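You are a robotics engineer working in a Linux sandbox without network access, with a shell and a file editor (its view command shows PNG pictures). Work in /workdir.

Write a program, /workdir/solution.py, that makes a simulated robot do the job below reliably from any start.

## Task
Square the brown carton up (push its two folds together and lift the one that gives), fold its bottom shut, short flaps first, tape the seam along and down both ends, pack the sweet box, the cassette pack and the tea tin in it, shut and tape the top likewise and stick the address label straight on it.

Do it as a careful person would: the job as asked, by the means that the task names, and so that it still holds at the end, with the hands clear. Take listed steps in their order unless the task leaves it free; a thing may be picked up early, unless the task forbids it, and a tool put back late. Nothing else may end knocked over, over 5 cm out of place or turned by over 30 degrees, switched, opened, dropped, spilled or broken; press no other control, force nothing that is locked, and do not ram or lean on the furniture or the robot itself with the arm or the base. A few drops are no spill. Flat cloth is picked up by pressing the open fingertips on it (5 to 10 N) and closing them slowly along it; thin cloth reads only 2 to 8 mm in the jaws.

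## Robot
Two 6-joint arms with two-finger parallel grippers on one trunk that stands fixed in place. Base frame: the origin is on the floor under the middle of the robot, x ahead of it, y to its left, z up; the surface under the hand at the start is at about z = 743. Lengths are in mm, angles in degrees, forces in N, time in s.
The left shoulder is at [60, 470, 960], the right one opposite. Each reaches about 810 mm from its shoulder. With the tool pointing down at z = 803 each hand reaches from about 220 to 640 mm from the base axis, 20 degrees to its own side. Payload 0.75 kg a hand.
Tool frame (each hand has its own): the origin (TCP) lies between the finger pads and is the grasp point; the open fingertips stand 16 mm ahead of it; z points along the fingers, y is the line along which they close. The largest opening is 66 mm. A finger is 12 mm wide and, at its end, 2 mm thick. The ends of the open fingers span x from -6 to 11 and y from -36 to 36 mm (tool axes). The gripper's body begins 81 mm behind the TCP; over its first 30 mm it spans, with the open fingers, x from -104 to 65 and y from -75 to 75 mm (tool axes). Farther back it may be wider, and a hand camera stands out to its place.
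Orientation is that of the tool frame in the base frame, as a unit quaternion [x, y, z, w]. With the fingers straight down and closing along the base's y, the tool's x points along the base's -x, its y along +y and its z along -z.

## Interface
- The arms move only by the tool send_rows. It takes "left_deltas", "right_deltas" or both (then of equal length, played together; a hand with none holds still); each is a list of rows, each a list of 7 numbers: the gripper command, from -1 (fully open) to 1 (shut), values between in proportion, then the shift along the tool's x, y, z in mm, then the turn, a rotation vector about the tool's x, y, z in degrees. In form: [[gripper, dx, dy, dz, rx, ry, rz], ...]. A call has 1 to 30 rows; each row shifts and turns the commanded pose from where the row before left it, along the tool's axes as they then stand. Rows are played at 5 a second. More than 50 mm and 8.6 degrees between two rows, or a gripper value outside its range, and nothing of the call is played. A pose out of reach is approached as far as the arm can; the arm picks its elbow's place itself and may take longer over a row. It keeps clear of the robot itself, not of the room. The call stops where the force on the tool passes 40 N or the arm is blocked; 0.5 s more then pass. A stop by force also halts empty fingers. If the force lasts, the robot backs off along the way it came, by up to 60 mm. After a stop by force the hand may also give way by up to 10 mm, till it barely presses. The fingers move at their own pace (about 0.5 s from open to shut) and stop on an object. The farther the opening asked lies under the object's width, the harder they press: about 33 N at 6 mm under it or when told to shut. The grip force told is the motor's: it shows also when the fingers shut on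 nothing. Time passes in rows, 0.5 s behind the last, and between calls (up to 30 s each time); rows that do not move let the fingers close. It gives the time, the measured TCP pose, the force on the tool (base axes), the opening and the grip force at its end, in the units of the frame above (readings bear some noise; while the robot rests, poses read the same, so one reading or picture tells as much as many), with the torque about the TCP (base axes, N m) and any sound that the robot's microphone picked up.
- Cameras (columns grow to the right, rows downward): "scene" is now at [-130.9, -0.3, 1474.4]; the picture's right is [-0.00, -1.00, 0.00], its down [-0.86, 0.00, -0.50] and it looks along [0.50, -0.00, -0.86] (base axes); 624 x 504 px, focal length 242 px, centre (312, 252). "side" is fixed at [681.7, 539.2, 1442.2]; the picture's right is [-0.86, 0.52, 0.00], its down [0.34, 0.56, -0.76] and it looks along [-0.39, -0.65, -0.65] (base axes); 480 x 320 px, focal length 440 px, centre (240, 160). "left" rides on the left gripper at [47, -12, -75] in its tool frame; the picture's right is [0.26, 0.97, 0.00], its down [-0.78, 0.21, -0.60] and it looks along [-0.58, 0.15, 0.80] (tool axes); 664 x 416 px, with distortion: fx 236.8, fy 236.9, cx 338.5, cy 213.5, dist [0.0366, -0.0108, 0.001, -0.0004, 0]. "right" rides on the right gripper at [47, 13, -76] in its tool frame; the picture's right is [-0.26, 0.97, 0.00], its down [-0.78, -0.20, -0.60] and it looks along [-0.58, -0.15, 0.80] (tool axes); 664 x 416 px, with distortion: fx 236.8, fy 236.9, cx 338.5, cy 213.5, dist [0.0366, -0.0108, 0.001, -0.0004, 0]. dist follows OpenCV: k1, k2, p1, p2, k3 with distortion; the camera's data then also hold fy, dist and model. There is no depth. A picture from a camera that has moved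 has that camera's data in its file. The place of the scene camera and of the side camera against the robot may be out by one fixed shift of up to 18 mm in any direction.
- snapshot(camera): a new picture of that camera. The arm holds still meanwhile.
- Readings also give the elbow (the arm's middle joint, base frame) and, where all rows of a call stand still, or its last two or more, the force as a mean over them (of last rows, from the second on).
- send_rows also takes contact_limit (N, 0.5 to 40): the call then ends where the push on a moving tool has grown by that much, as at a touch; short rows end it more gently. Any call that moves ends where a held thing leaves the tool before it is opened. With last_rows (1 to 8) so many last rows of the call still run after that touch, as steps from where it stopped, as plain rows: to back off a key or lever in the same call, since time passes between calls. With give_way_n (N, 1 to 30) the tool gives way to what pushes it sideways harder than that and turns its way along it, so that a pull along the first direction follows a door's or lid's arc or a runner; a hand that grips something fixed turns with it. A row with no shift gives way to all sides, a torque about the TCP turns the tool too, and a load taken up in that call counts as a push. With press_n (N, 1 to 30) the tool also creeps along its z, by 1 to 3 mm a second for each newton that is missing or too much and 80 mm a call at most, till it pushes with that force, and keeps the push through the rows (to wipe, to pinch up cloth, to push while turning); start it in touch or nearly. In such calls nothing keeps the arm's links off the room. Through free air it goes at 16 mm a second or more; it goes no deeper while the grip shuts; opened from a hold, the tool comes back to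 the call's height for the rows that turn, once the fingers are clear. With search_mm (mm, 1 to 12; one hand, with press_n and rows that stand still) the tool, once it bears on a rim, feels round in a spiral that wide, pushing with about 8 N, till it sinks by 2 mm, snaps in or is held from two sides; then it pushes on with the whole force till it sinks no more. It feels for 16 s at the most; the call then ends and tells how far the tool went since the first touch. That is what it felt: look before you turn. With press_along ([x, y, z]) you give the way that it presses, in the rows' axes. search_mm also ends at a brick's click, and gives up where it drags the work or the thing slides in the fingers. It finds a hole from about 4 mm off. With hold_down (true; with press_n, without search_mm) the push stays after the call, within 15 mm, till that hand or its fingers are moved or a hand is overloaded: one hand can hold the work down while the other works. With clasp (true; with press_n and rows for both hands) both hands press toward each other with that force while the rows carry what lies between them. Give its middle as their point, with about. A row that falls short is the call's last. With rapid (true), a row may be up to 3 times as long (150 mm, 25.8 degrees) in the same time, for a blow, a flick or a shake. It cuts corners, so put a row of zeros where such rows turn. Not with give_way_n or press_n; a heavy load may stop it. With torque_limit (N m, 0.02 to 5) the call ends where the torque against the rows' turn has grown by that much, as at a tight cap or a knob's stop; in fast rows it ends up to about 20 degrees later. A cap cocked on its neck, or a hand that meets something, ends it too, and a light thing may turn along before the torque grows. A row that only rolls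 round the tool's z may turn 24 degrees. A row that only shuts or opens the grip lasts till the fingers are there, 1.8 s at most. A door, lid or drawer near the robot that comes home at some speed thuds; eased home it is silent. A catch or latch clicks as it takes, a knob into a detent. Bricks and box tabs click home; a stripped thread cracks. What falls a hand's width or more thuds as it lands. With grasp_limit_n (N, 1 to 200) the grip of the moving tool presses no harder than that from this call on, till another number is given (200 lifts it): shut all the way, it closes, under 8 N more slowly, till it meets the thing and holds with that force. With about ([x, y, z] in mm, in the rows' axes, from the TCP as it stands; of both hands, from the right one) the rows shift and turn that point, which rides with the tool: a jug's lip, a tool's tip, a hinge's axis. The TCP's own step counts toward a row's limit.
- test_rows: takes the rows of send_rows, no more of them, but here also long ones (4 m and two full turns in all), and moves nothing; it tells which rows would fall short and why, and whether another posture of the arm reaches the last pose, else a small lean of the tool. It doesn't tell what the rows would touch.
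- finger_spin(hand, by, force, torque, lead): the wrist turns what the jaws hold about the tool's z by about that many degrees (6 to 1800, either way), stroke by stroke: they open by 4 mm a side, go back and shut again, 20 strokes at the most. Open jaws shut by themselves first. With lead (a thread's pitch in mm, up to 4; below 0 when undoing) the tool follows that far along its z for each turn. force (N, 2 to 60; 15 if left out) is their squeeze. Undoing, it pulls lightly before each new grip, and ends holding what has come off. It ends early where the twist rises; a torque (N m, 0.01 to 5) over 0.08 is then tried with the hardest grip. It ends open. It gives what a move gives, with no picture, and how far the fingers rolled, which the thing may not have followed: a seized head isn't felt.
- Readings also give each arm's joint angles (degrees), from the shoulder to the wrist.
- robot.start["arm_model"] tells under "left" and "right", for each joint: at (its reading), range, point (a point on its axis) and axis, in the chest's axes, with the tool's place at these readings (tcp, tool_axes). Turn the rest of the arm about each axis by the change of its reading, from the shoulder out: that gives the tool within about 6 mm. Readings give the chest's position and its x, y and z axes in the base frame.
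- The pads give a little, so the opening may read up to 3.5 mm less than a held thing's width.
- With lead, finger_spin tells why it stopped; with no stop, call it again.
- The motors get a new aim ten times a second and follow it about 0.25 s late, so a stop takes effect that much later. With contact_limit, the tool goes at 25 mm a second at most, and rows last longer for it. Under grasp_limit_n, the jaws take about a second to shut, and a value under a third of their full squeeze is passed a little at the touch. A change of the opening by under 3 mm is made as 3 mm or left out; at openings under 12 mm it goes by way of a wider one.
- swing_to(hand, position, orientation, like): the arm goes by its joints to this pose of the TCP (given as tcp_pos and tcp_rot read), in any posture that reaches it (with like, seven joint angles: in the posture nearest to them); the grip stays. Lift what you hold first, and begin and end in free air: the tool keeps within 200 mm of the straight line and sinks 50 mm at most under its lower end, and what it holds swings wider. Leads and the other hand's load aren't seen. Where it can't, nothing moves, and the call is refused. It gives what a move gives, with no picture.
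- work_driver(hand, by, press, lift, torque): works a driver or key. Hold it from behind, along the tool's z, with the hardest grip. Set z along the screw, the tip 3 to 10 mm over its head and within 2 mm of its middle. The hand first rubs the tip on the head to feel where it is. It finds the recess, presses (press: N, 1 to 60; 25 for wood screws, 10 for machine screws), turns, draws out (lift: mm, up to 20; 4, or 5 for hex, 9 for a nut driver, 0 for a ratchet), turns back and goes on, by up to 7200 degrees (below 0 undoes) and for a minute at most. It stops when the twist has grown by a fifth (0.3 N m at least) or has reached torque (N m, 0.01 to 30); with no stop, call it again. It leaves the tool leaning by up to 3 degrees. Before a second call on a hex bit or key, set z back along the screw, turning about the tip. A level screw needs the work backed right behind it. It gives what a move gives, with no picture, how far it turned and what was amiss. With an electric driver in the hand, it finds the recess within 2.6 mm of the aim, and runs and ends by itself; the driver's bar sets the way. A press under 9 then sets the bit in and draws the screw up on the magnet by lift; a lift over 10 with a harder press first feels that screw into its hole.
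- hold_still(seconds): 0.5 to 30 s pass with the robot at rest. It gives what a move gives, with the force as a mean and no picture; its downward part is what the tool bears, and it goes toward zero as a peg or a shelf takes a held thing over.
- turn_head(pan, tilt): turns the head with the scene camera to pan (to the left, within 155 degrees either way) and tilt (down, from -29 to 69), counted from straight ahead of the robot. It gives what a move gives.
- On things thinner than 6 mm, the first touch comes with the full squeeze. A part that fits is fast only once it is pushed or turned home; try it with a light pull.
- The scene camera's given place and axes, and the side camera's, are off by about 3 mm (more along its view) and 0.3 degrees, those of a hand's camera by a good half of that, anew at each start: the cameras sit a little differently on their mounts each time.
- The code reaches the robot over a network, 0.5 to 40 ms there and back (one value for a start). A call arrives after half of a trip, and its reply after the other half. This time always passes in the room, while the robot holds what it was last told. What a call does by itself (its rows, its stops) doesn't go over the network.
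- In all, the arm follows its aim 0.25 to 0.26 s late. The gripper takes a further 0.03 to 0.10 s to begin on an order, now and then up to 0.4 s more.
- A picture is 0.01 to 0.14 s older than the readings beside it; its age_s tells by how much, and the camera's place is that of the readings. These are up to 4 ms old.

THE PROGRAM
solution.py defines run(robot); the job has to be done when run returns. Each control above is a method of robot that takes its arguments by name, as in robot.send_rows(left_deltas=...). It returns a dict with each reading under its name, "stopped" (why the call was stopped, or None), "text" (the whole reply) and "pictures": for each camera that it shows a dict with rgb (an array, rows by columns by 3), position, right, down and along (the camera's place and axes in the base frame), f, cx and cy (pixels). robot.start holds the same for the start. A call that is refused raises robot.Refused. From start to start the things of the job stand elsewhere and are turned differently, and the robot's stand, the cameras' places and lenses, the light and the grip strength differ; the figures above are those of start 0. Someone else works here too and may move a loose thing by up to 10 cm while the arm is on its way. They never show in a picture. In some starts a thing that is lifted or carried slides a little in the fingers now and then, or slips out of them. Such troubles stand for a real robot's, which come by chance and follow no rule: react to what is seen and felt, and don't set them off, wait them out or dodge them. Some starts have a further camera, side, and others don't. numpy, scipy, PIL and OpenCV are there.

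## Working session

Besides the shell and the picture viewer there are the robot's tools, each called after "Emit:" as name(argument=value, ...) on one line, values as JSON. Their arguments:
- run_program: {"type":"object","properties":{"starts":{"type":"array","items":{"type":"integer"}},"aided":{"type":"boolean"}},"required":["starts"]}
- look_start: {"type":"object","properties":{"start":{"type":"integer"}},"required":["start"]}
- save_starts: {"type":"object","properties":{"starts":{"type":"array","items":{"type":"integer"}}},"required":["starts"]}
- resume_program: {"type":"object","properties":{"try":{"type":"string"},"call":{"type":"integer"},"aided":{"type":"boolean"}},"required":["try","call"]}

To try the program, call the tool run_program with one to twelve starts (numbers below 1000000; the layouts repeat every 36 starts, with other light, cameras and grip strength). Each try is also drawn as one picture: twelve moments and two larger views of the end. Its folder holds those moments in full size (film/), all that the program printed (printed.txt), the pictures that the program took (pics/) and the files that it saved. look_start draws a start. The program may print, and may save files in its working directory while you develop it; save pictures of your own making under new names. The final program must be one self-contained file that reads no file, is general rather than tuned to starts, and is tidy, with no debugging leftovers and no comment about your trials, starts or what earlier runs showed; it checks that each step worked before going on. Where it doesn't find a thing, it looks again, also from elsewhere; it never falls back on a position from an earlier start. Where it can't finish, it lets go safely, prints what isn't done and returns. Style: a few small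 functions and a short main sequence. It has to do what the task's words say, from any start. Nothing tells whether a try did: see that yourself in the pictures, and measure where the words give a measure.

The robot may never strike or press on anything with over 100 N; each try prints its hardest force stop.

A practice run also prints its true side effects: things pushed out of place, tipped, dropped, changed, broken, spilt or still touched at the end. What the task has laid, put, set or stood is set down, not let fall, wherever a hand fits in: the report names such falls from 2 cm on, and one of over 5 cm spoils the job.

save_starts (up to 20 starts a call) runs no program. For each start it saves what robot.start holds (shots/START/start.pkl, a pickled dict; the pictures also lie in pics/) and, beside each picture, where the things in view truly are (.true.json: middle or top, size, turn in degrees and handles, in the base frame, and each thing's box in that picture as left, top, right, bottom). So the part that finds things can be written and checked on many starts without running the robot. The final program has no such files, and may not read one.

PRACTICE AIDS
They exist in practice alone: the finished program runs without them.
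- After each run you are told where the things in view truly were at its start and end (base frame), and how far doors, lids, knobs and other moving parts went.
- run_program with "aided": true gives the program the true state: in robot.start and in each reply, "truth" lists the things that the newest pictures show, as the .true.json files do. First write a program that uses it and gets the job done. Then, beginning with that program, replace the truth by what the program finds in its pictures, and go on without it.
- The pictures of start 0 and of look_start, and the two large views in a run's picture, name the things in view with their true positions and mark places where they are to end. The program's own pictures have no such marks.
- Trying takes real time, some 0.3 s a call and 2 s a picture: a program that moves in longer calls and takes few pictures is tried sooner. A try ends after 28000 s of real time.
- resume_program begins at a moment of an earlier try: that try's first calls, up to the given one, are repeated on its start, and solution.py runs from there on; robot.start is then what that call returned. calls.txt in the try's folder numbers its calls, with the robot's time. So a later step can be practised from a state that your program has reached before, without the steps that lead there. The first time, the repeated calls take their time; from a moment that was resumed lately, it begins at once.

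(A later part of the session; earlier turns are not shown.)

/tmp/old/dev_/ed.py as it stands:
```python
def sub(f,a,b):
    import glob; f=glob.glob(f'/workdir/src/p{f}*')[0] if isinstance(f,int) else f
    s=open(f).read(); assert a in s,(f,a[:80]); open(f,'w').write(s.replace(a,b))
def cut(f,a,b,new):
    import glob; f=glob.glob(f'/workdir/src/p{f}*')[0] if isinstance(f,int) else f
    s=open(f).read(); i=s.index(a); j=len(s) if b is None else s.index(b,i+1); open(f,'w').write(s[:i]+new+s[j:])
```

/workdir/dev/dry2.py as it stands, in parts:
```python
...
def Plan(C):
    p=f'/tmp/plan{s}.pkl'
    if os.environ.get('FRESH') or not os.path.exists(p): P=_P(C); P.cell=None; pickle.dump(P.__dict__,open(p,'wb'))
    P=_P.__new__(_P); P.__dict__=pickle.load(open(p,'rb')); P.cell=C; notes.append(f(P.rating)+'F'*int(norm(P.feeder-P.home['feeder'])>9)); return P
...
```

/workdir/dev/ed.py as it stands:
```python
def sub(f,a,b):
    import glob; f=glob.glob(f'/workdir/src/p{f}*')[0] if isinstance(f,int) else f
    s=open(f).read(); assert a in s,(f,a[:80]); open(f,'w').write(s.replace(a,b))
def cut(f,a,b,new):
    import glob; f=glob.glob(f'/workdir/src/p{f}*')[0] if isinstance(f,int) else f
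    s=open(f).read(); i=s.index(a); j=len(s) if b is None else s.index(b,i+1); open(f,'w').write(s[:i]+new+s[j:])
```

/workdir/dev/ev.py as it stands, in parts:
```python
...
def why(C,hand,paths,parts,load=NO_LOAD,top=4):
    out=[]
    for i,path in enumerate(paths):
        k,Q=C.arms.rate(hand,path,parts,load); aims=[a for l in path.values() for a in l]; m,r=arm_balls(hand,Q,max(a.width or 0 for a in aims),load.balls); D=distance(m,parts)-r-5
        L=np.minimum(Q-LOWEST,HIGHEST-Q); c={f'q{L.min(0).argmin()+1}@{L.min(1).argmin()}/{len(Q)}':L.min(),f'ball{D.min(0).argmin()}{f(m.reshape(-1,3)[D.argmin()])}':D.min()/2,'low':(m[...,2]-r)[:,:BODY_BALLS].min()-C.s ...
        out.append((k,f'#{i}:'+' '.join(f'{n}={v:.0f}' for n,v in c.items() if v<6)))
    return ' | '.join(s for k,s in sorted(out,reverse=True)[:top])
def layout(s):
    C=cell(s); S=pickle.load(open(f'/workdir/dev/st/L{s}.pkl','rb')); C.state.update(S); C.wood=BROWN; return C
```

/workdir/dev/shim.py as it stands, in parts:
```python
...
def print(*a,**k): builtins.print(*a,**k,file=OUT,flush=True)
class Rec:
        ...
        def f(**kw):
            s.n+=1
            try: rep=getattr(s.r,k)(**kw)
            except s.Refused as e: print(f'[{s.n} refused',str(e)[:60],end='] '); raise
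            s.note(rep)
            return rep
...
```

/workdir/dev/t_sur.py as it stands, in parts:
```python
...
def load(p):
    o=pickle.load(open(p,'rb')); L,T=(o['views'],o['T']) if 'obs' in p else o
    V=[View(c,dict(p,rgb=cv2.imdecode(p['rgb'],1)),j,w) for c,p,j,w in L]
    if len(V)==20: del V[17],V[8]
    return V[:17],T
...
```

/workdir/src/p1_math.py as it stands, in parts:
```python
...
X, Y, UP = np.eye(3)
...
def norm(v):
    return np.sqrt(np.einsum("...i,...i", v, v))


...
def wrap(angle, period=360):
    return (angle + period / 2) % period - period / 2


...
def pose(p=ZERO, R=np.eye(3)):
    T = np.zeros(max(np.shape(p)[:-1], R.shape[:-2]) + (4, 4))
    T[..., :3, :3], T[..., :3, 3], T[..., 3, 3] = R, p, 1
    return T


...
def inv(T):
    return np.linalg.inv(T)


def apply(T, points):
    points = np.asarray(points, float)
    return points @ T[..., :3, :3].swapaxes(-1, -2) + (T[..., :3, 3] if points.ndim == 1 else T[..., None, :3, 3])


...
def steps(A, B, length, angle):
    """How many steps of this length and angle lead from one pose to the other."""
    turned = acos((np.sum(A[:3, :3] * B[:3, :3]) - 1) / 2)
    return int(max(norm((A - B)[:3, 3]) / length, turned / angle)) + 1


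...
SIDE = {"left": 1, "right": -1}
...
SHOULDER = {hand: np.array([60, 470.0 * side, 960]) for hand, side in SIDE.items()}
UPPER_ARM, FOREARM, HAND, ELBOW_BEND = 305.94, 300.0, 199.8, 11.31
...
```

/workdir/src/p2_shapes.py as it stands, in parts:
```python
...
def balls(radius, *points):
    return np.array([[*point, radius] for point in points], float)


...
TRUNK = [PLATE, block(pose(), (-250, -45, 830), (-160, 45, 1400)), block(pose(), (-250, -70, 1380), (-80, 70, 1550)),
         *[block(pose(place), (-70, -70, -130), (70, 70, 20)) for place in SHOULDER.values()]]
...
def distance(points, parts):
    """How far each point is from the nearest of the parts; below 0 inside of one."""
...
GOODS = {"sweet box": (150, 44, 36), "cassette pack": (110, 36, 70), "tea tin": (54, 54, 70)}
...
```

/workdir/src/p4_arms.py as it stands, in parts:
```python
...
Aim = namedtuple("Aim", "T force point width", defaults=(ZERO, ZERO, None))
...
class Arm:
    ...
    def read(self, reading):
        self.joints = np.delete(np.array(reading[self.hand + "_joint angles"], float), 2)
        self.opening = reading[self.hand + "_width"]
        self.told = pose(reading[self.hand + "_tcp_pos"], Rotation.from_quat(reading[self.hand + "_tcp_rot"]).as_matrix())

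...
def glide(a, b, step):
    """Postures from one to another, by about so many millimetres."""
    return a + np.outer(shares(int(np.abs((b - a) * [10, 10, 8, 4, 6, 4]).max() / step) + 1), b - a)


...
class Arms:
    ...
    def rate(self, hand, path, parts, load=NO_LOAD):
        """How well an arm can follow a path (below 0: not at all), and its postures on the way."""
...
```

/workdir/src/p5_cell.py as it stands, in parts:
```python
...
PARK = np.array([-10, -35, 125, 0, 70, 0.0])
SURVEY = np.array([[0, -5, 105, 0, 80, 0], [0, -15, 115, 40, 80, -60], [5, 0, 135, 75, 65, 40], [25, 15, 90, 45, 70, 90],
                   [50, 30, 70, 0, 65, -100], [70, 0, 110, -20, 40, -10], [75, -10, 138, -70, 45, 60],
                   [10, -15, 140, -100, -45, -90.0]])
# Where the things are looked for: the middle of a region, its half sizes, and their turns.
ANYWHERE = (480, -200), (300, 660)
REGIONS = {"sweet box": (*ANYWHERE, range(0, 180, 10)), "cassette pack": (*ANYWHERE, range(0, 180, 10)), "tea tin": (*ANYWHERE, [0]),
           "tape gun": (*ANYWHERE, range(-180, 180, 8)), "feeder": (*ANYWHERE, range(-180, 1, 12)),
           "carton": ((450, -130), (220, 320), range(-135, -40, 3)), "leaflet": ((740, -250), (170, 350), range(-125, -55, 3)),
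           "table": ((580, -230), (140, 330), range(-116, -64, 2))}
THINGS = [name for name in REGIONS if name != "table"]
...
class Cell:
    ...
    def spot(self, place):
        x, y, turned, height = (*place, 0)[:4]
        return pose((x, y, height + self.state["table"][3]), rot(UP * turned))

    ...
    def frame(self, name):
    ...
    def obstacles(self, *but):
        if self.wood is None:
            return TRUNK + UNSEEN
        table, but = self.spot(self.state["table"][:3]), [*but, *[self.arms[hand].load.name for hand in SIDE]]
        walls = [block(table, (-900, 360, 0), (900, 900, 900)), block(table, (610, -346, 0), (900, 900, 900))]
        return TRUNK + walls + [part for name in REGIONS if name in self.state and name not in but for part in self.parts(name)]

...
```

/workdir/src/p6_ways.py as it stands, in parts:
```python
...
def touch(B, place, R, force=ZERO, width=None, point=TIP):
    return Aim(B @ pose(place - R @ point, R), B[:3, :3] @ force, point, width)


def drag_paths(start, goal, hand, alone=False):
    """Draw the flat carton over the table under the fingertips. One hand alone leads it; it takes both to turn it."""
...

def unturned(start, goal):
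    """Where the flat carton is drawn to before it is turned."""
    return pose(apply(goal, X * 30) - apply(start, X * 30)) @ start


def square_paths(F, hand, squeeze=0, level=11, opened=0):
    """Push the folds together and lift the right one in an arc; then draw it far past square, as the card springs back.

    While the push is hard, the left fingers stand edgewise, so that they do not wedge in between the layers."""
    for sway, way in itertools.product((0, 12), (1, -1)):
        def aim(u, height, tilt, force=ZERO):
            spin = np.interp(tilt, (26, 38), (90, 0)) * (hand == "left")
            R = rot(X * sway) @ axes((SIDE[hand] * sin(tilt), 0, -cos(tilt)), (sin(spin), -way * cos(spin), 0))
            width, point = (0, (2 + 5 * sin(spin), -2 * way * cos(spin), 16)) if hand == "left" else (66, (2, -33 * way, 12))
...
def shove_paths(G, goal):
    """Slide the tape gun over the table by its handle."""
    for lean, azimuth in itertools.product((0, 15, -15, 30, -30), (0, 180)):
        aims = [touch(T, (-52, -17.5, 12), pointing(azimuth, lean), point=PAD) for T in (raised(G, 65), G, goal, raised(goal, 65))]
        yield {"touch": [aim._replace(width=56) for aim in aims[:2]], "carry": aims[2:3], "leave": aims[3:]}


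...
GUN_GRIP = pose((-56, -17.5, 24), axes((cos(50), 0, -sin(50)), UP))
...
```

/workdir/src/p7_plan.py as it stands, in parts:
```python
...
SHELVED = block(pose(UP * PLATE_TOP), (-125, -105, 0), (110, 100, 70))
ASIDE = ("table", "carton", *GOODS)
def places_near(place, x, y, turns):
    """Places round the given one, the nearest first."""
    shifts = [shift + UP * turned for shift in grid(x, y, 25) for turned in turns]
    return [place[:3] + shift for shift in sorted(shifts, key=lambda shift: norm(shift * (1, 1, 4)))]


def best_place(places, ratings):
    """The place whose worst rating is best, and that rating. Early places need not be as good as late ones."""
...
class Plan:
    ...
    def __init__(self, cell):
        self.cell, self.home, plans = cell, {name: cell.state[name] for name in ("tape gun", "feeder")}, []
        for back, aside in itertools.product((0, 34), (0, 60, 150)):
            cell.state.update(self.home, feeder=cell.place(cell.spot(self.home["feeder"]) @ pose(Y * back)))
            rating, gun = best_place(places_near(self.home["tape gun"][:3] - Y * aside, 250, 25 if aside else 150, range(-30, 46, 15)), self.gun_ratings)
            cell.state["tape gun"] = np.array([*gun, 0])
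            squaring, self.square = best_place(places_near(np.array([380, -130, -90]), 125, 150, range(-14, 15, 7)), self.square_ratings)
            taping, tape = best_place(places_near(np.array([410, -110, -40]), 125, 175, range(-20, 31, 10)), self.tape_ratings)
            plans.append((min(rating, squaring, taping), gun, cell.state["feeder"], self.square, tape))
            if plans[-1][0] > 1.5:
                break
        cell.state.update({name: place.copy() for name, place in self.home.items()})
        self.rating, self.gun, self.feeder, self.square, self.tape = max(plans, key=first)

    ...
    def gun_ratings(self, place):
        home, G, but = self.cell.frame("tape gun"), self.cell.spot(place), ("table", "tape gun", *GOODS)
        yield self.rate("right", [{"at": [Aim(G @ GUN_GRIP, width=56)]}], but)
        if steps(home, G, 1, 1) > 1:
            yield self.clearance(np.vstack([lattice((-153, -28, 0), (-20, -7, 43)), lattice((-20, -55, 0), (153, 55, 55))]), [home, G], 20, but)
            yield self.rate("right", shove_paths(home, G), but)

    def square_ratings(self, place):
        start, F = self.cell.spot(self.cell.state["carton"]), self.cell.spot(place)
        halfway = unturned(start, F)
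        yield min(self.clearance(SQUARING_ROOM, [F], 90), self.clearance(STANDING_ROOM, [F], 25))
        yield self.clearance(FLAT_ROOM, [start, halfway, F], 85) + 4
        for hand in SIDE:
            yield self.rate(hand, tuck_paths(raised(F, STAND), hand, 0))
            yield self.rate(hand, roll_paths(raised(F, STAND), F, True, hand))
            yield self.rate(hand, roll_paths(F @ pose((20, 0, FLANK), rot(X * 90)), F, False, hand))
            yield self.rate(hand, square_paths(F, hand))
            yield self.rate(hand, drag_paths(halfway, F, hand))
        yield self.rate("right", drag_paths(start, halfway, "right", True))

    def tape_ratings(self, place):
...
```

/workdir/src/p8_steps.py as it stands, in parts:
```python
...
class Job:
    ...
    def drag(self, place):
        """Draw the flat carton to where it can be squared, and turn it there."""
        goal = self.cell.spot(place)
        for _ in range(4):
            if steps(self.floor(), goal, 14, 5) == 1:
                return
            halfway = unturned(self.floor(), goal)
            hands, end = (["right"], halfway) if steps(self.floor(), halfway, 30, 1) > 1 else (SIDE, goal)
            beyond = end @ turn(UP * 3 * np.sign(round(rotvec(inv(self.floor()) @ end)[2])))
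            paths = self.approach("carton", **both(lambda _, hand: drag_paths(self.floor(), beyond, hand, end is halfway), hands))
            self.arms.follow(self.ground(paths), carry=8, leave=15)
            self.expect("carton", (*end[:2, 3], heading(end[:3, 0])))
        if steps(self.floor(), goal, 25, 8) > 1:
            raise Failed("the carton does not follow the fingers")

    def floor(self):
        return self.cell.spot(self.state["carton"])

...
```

View /workdir/v/a.png

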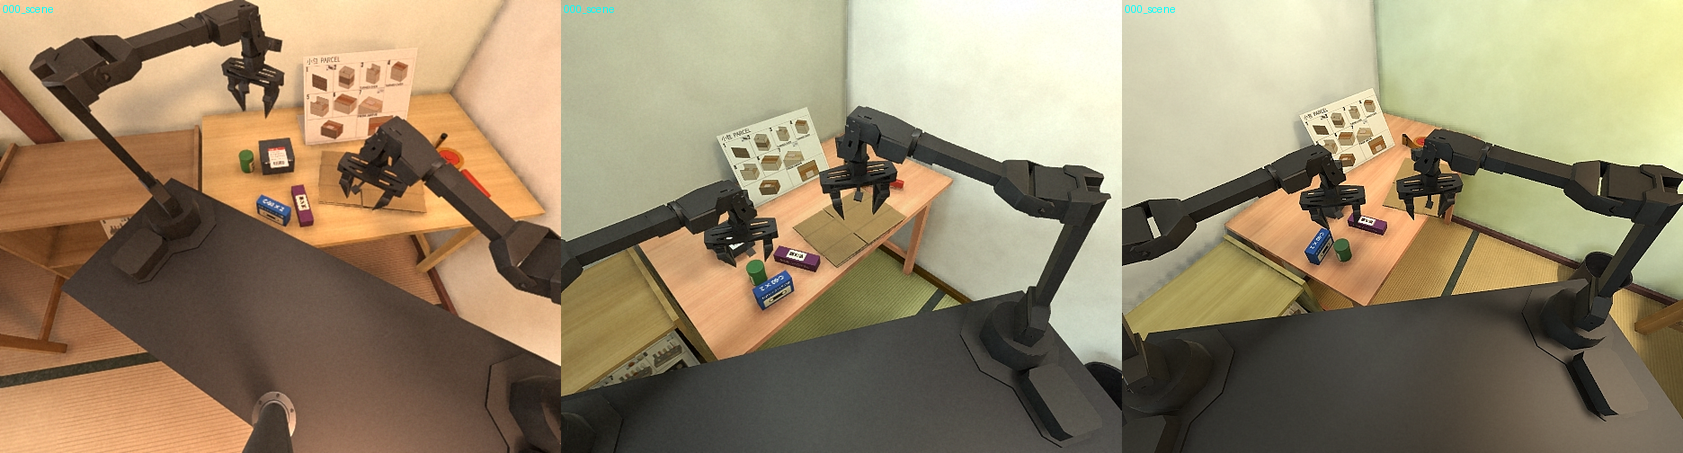

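```bash
cd /workdir && diff -r src bak/src129 && cat > /tmp/a.py <<'E'
exec(open('/workdir/dev/ev.py').read())
for s in (2011,720013):
    C=layout(s); C.state.pop('size',0); P=Plan.__new__(Plan); P.cell=C
    for h in SIDE: C.arms[h].meant=PARK
    G=C.frame('tape gun'); but=("table","tape gun",*GOODS); parts=[SHELVED]+C.obstacles(*but)
    print(s,'gun home',f(list(P.gun_ratings(C.state['tape gun'][:3]))),why(C,'right',[{"at":[Aim(G@GUN_GRIP,width=56)]}],parts), 'wrist d',norm(apply(G@GUN_GRIP,-UP*HAND)-SHOULDER['right']))
    t=time.time(); r,sq=best_place(places_near(np.array([380,-130,-90]),200,275,range(-14,36,7)),P.square_ratings); print(' square',f(r),f(sq),f(list(P.square_ratings(sq))),round(time.time()-t))
    P.square=sq
    t=time.time(); r,tp=best_place(places_near(np.array([410,-110,-40]),150,250,range(-20,31,10)),P.tape_ratings); print(' tape',f(r),f(tp),f(list(P.tape_ratings(tp))),round(time.time()-t))
E
OMP_NUM_THREADS=1 timeout 500 python3 /tmp/a.py
```

```text
2011 gun home (-3) #0:q2@0/1=-3 wrist d 587.2863634981137
 square (-16) (480 -105 -69) (-15 -15 12 12 12 7 7 12 -7 -2 12 12 -16) 35
 tape (1) (485 -110 -40) (1 1 11 10 11 11 11 4 12 11 11 11 9 8 12 12) 2
720013 gun home (-35) #0:q3@0/1=-69 wrist d 711.4114257009522
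 square (-0) (430 -30 -69) (-0 0 12 11 12 6 12 12 2 5 9 12 10) 2
 tape (2) (485 -110 -40) (2 2 11 10 11 11 11 4 11 11 11 11 10 7 12 12) 2
```

```bash
cd /workdir && cat > /tmp/a.py <<'E'
exec(open('/workdir/dev/ev.py').read())
s=2011
C=layout(s); C.state.pop('size',0); P=Plan.__new__(Plan); P.cell=C
for h in SIDE: C.arms[h].meant=PARK
parts=[SHELVED]+C.obstacles(*ASIDE)
for sq in [(430,-30,-69),(430,0,-76),(430,20,-76),(455,0,-76),(405,20,-69),(455,45,-83)]:
    sq=np.array(sq,float); print(f(sq),f(list(P.square_ratings(sq))))
    start,F=C.spot(C.state['carton']),C.spot(sq); print('   ',why(C,'right',drag_paths(start,unturned(start,F),'right',True),parts,top=2),'||',why(C,'left',drag_paths(start,unturned(start,F),'left',True),parts,top=2))
E
OMP_NUM_THREADS=1 timeout 500 python3 /tmp/a.py
```

```text
(430 -30 -69) (-12 -11 12 12 12 6 12 12 2 5 8 12 -17)
    #6:q3@0/15=-34 | #5:q3@0/15=-35 || #4:q3@14/15=-32 | #12:q3@14/15=-32
(430 0 -76) (-14 -14 12 2 7 7 12 12 10 10 -9 12 -18)
    #6:q3@0/15=-35 | #5:q3@0/15=-35 || #4:q3@14/15=-9 | #12:q3@14/15=-9
(430 20 -76) (-8 -8 12 1 6 6 12 12 10 9 -13 11 -18)
    #5:q3@0/14=-36 | #6:q3@0/14=-36 || #5:q2@6/14=1 | #13:q2@6/14=1
(455 0 -76) (-5 -5 12 -1 2 3 12 12 8 7 -12 12 -17)
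    #6:q3@0/14=-34 | #5:q3@0/14=-35 || #4:q3@13/14=-26 | #12:q3@13/14=-26
(405 20 -69) (-6 -6 12 11 10 6 12 12 7 7 -7 12 -18)
    #5:q3@0/15=-37 | #6:q3@0/15=-37 || #5:q2@6/15=2 | #13:q2@6/15=2
(455 45 -83) (-1 -1 12 -11 -7 -11 12 12 11 11 -21 11 -18)
    #5:q3@0/13=-37 | #6:q3@0/13=-37 || #5:q2@6/13=2 | #13:q2@6/13=2
```

```bash
cd /workdir && cat > /tmp/a.py <<'E'
exec(open('/workdir/dev/ev.py').read())
import re
A=[]
for p in glob.glob('/workdir/dev/st/L*.pkl'):
    s=int(re.findall(r'\d+',p)[-1]); S=pickle.load(open(p,'rb')); A.append((round(norm(S['carton'][:2]-SHOULDER['right'][:2])),s,f(S['carton'][:3])))
print(sorted(A)[::-1][:8])
R={n:[] for n in REGIONS}; Q={n:[] for n in REGIONS}
for _,s,_ in A:
    C=layout(s)
    for n in REGIONS: R[n].append([*apply(inv(C.spot(C.state['table'][:3])),[*C.state[n][:2],0])[:2],wrap(C.state[n][2]-C.state['table'][2])]); Q[n].append(C.state[n][:3])
for n in R: print(n,f(np.min(R[n],0)),f(np.max(R[n],0)),'base',f(np.min(Q[n],0)),f(np.max(Q[n],0)))
C=layout(2011); P=Plan.__new__(Plan); P.cell=C
for h in SIDE: C.arms[h].meant=PARK
for sq in [(430,-30,-62),(430,-5,-62),(405,-5,-62),(430,-30,-55),(430,-55,-55),(455,-55,-62),(455,-30,-69)]:
    sq=np.array(sq,float); print(f(sq),f(list(P.square_ratings(sq))))
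E
OMP_NUM_THREADS=1 timeout 500 python3 /tmp/a.py
```

```text
[(755, 2011, '(545 108 -68)'), (616, 720013, '(600 -172 -62)'), (615, 25, '(471 -12 -89)'), (589, 23, '(501 -79 -85)'), (576, 11, '(380 9 -91)'), (572, 7, '(487 -89 -90)'), (570, 21, '(586 -251 -83)'), (559, 5, '(451 -71 -57)')]
sweet box (-454 -276 -177) (-133 33 178) base (306 -137 -176) (563 379 169)
cassette pack (-502 -288 -178) (-203 4 173) base (258 0 -173) (579 364 176)
tea tin (-504 -261 -172) (-201 62 172) base (294 -66 -156) (634 465 170)
tape gun (280 -178 78) (397 -74 124) base (287 -727 -17) (875 -214 49)
feeder (-374 -93 -26) (-251 76 35) base (474 -109 -116) (707 379 -46)
carton (-94 -230 -22) (22 -65 32) base (287 -318 -114) (600 108 -55)
leaflet (-38 117 -10) (121 224 13) base (631 -479 -108) (989 219 -52)
table (-0 -0 0) (0 0 0) base (495 -396 -105) (786 132 -52)
(430 -30 -62) (2 -8 12 12 12 1 12 12 -5 -3 9 12 -17)
(430 -5 -62) (9 0 12 12 12 2 12 12 -3 -5 2 11 -18)
(405 -5 -62) (-1 -10 12 12 12 0 12 12 -2 1 7 12 -18)
(430 -30 -55) (10 -6 12 12 12 -2 12 11 -12 -22 10 11 -17)
(430 -55 -55) (5 -13 12 12 12 -2 12 12 -14 -16 12 12 -17)
(455 -55 -62) (4 -5 12 9 12 1 12 12 -9 -9 10 12 -17)
(455 -30 -69) (-2 -1 12 11 12 6 12 12 0 1 2 12 -17)
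```

```bash
cd /workdir && diff -r src bak/src129 && python3 - <<'E'
exec(open('dev/ed.py').read())
cut(6,'def unturned','def square_paths','''def drag_legs(start, goal):
    """Which hands draw the flat carton from where to where. The left one leads it only into the reach of the right one."""
    halfway = pose(apply(goal, X * 30) - apply(start, X * 30)) @ start
    handed = pose((halfway[0, 3], 15, start[2, 3]), start[:3, :3]) if start[1, 3] > 50 else start
    legs = [(["left"], start, handed), (["right"], handed, halfway)]
    return [leg for leg in legs if steps(*leg[1:], 30, 1) > 1] + [(SIDE, halfway, goal)]


''')
sub(6,'''    for lean, azimuth in itertools.product((0, 15, -15, 30, -30), (0, 180)):
        aims = [touch(T, (-52, -17.5, 12)''','''    for x, lean, azimuth in itertools.product((-52, -125), (0, 15, -15, 30, -30), (0, 180)):
        aims = [touch(T, (x, -17.5, 12)''')
sub(7,'''        halfway = unturned(start, F)
''','''        legs = drag_legs(start, F)
''')
sub(7,'[start, halfway, F], 85)','[start, *[end for *_, end in legs]], 85)')
sub(7,'''            yield self.rate(hand, drag_paths(halfway, F, hand))
        yield self.rate("right", drag_paths(start, halfway, "right", True))
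''','''        yield min(self.rate(hand, drag_paths(*ends, hand, len(hands) == 1)) for hands, *ends in legs for hand in hands)
''')
sub(7,'range(-14, 15, 7)','range(-14, 22, 7)')
sub(8,'''            halfway = unturned(self.floor(), goal)
            hands, end = (["right"], halfway) if steps(self.floor(), halfway, 30, 1) > 1 else (SIDE, goal)
''','''            hands, _, end = drag_legs(self.floor(), goal)[0]
''')
sub(8,'end is halfway), hands','len(hands) == 1), hands')
sub(5,'ANYWHERE = (480, -200), (300, 660)','ANYWHERE = (490, -170), (310, 690)')
sub(5,'"leaflet": ((740, -250), (170, 350), range(-125, -55, 3))','"leaflet": ((740, -170), (170, 430), range(-125, -43, 3))')
sub(5,'"table": ((580, -230), (140, 330), range(-116, -64, 2))','"table": ((580, -190), (140, 370), range(-116, -45, 2))')
E
cat dall; export OMP_NUM_THREADS=1; FRESH=1 timeout 560 python3 dev/dry2.py 2011; python3 -c "
import pickle;print(pickle.load(open('/tmp/plan2011.pkl','rb')))"
```

```text
#!/bin/bash
export OMP_NUM_THREADS=1; cd /workdir; (timeout 560 python3 dev/dry2.py $(seq 0 9) $(seq 11 17) > /tmp/a.txt 2>&1 &  timeout 560 python3 dev/dry2.py $(seq 18 35) > /tmp/b.txt 2>&1; wait); cat /tmp/a.txt /tmp/b.txt | tr -d "'" | cut -c1-190
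2011 ok (-4) drag/l:-0 square/r:-0 46
{'cell': None, 'home': {'tape gun': array([ 746.72890463, -213.52767787,   48.        ,    0.        ]), 'feeder': array([473.78568709, 379.02780477, -52.        ,   0.        ])}, 'square': array([430.,  -5., -69.]), 'rating': np.float64(-4.144217114546194), 'gun': array([ 721.72890463, -213.52767787,   33.        ]), 'feeder': array([473.78568709, 379.02780477, -52.        ,   0.        ]), 'tape': array([ 485., -110.,  -40.])}
```

```bash
cd /workdir && FRESH=1 ./dall | tr '\n' ';'; echo; cat > /tmp/a.py <<'E'
exec(open('/workdir/dev/ev.py').read())
C=layout(2011); C.state.pop('size',0)
for h in SIDE: C.arms[h].meant=PARK
for h in SIDE:
    W=[PARK,*SURVEY,PARK]; Q=np.vstack([glide(a,b,25) for a,b in zip(W,W[1:])]); m,r=C.arms[h].balls(Q); print(h,(distance(m,C.obstacles()[len(TRUNK):])-r).min())
E
OMP_NUM_THREADS=1 timeout 20 python3 /tmp/a.py
```

```text
0 ok (5) lab(0 -25 0) 9;1 ok (7) lab(0 -50 0) 14;2 ok (7) 7;3 ok (3) lab(0 -50 0) 9;4 ok (4) lab(0 -50 0) 8;5 ok (6) 6;6 ok (4) 7;7 ok (7) 7;8 ok (5) lab(0 -25 0) 10;9 ok (3)F 16;11 ok (4) 8;12 ok (6) shelve/r:-1 lab(0 -50 0) 9;13 ok (6) 7;14 ok (4) 6;15 ok (5) lab(0 -25 0) 10;16 ok (6) lab(0 -25 0) 7;17 ok (6) 6;18 ok (4) 8;19 ok (7) 7;20 ok (6) 6;21 ok (-1)F 25;22 ok (3) lab(0 -50 0) 8;23 ok (6) shelve/r:-3 7;24 ok (6) 7;25 ok (2) 11;26 ok (7) lab(0 -25 0) 9;27 ok (7) lab(0 -50 0) 13;28 ok (7) 7;29 ok (5) 6;30 ok (7) 6;31 ok (7) lab(0 -25 0) 9;32 ok (7) 6;33 ok (7) 7;34 ok (6) lab(0 -25 0) 8;35 ok (6) 7;
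left 83.97482765567709
right 171.5654335331816
```

```bash
cd /workdir && rm -rf bak/src129 && cp -r src bak/src129 && ./mk TRUTH=0 MAXF=6 DOG=3000
```

```text
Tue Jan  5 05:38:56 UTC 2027
```

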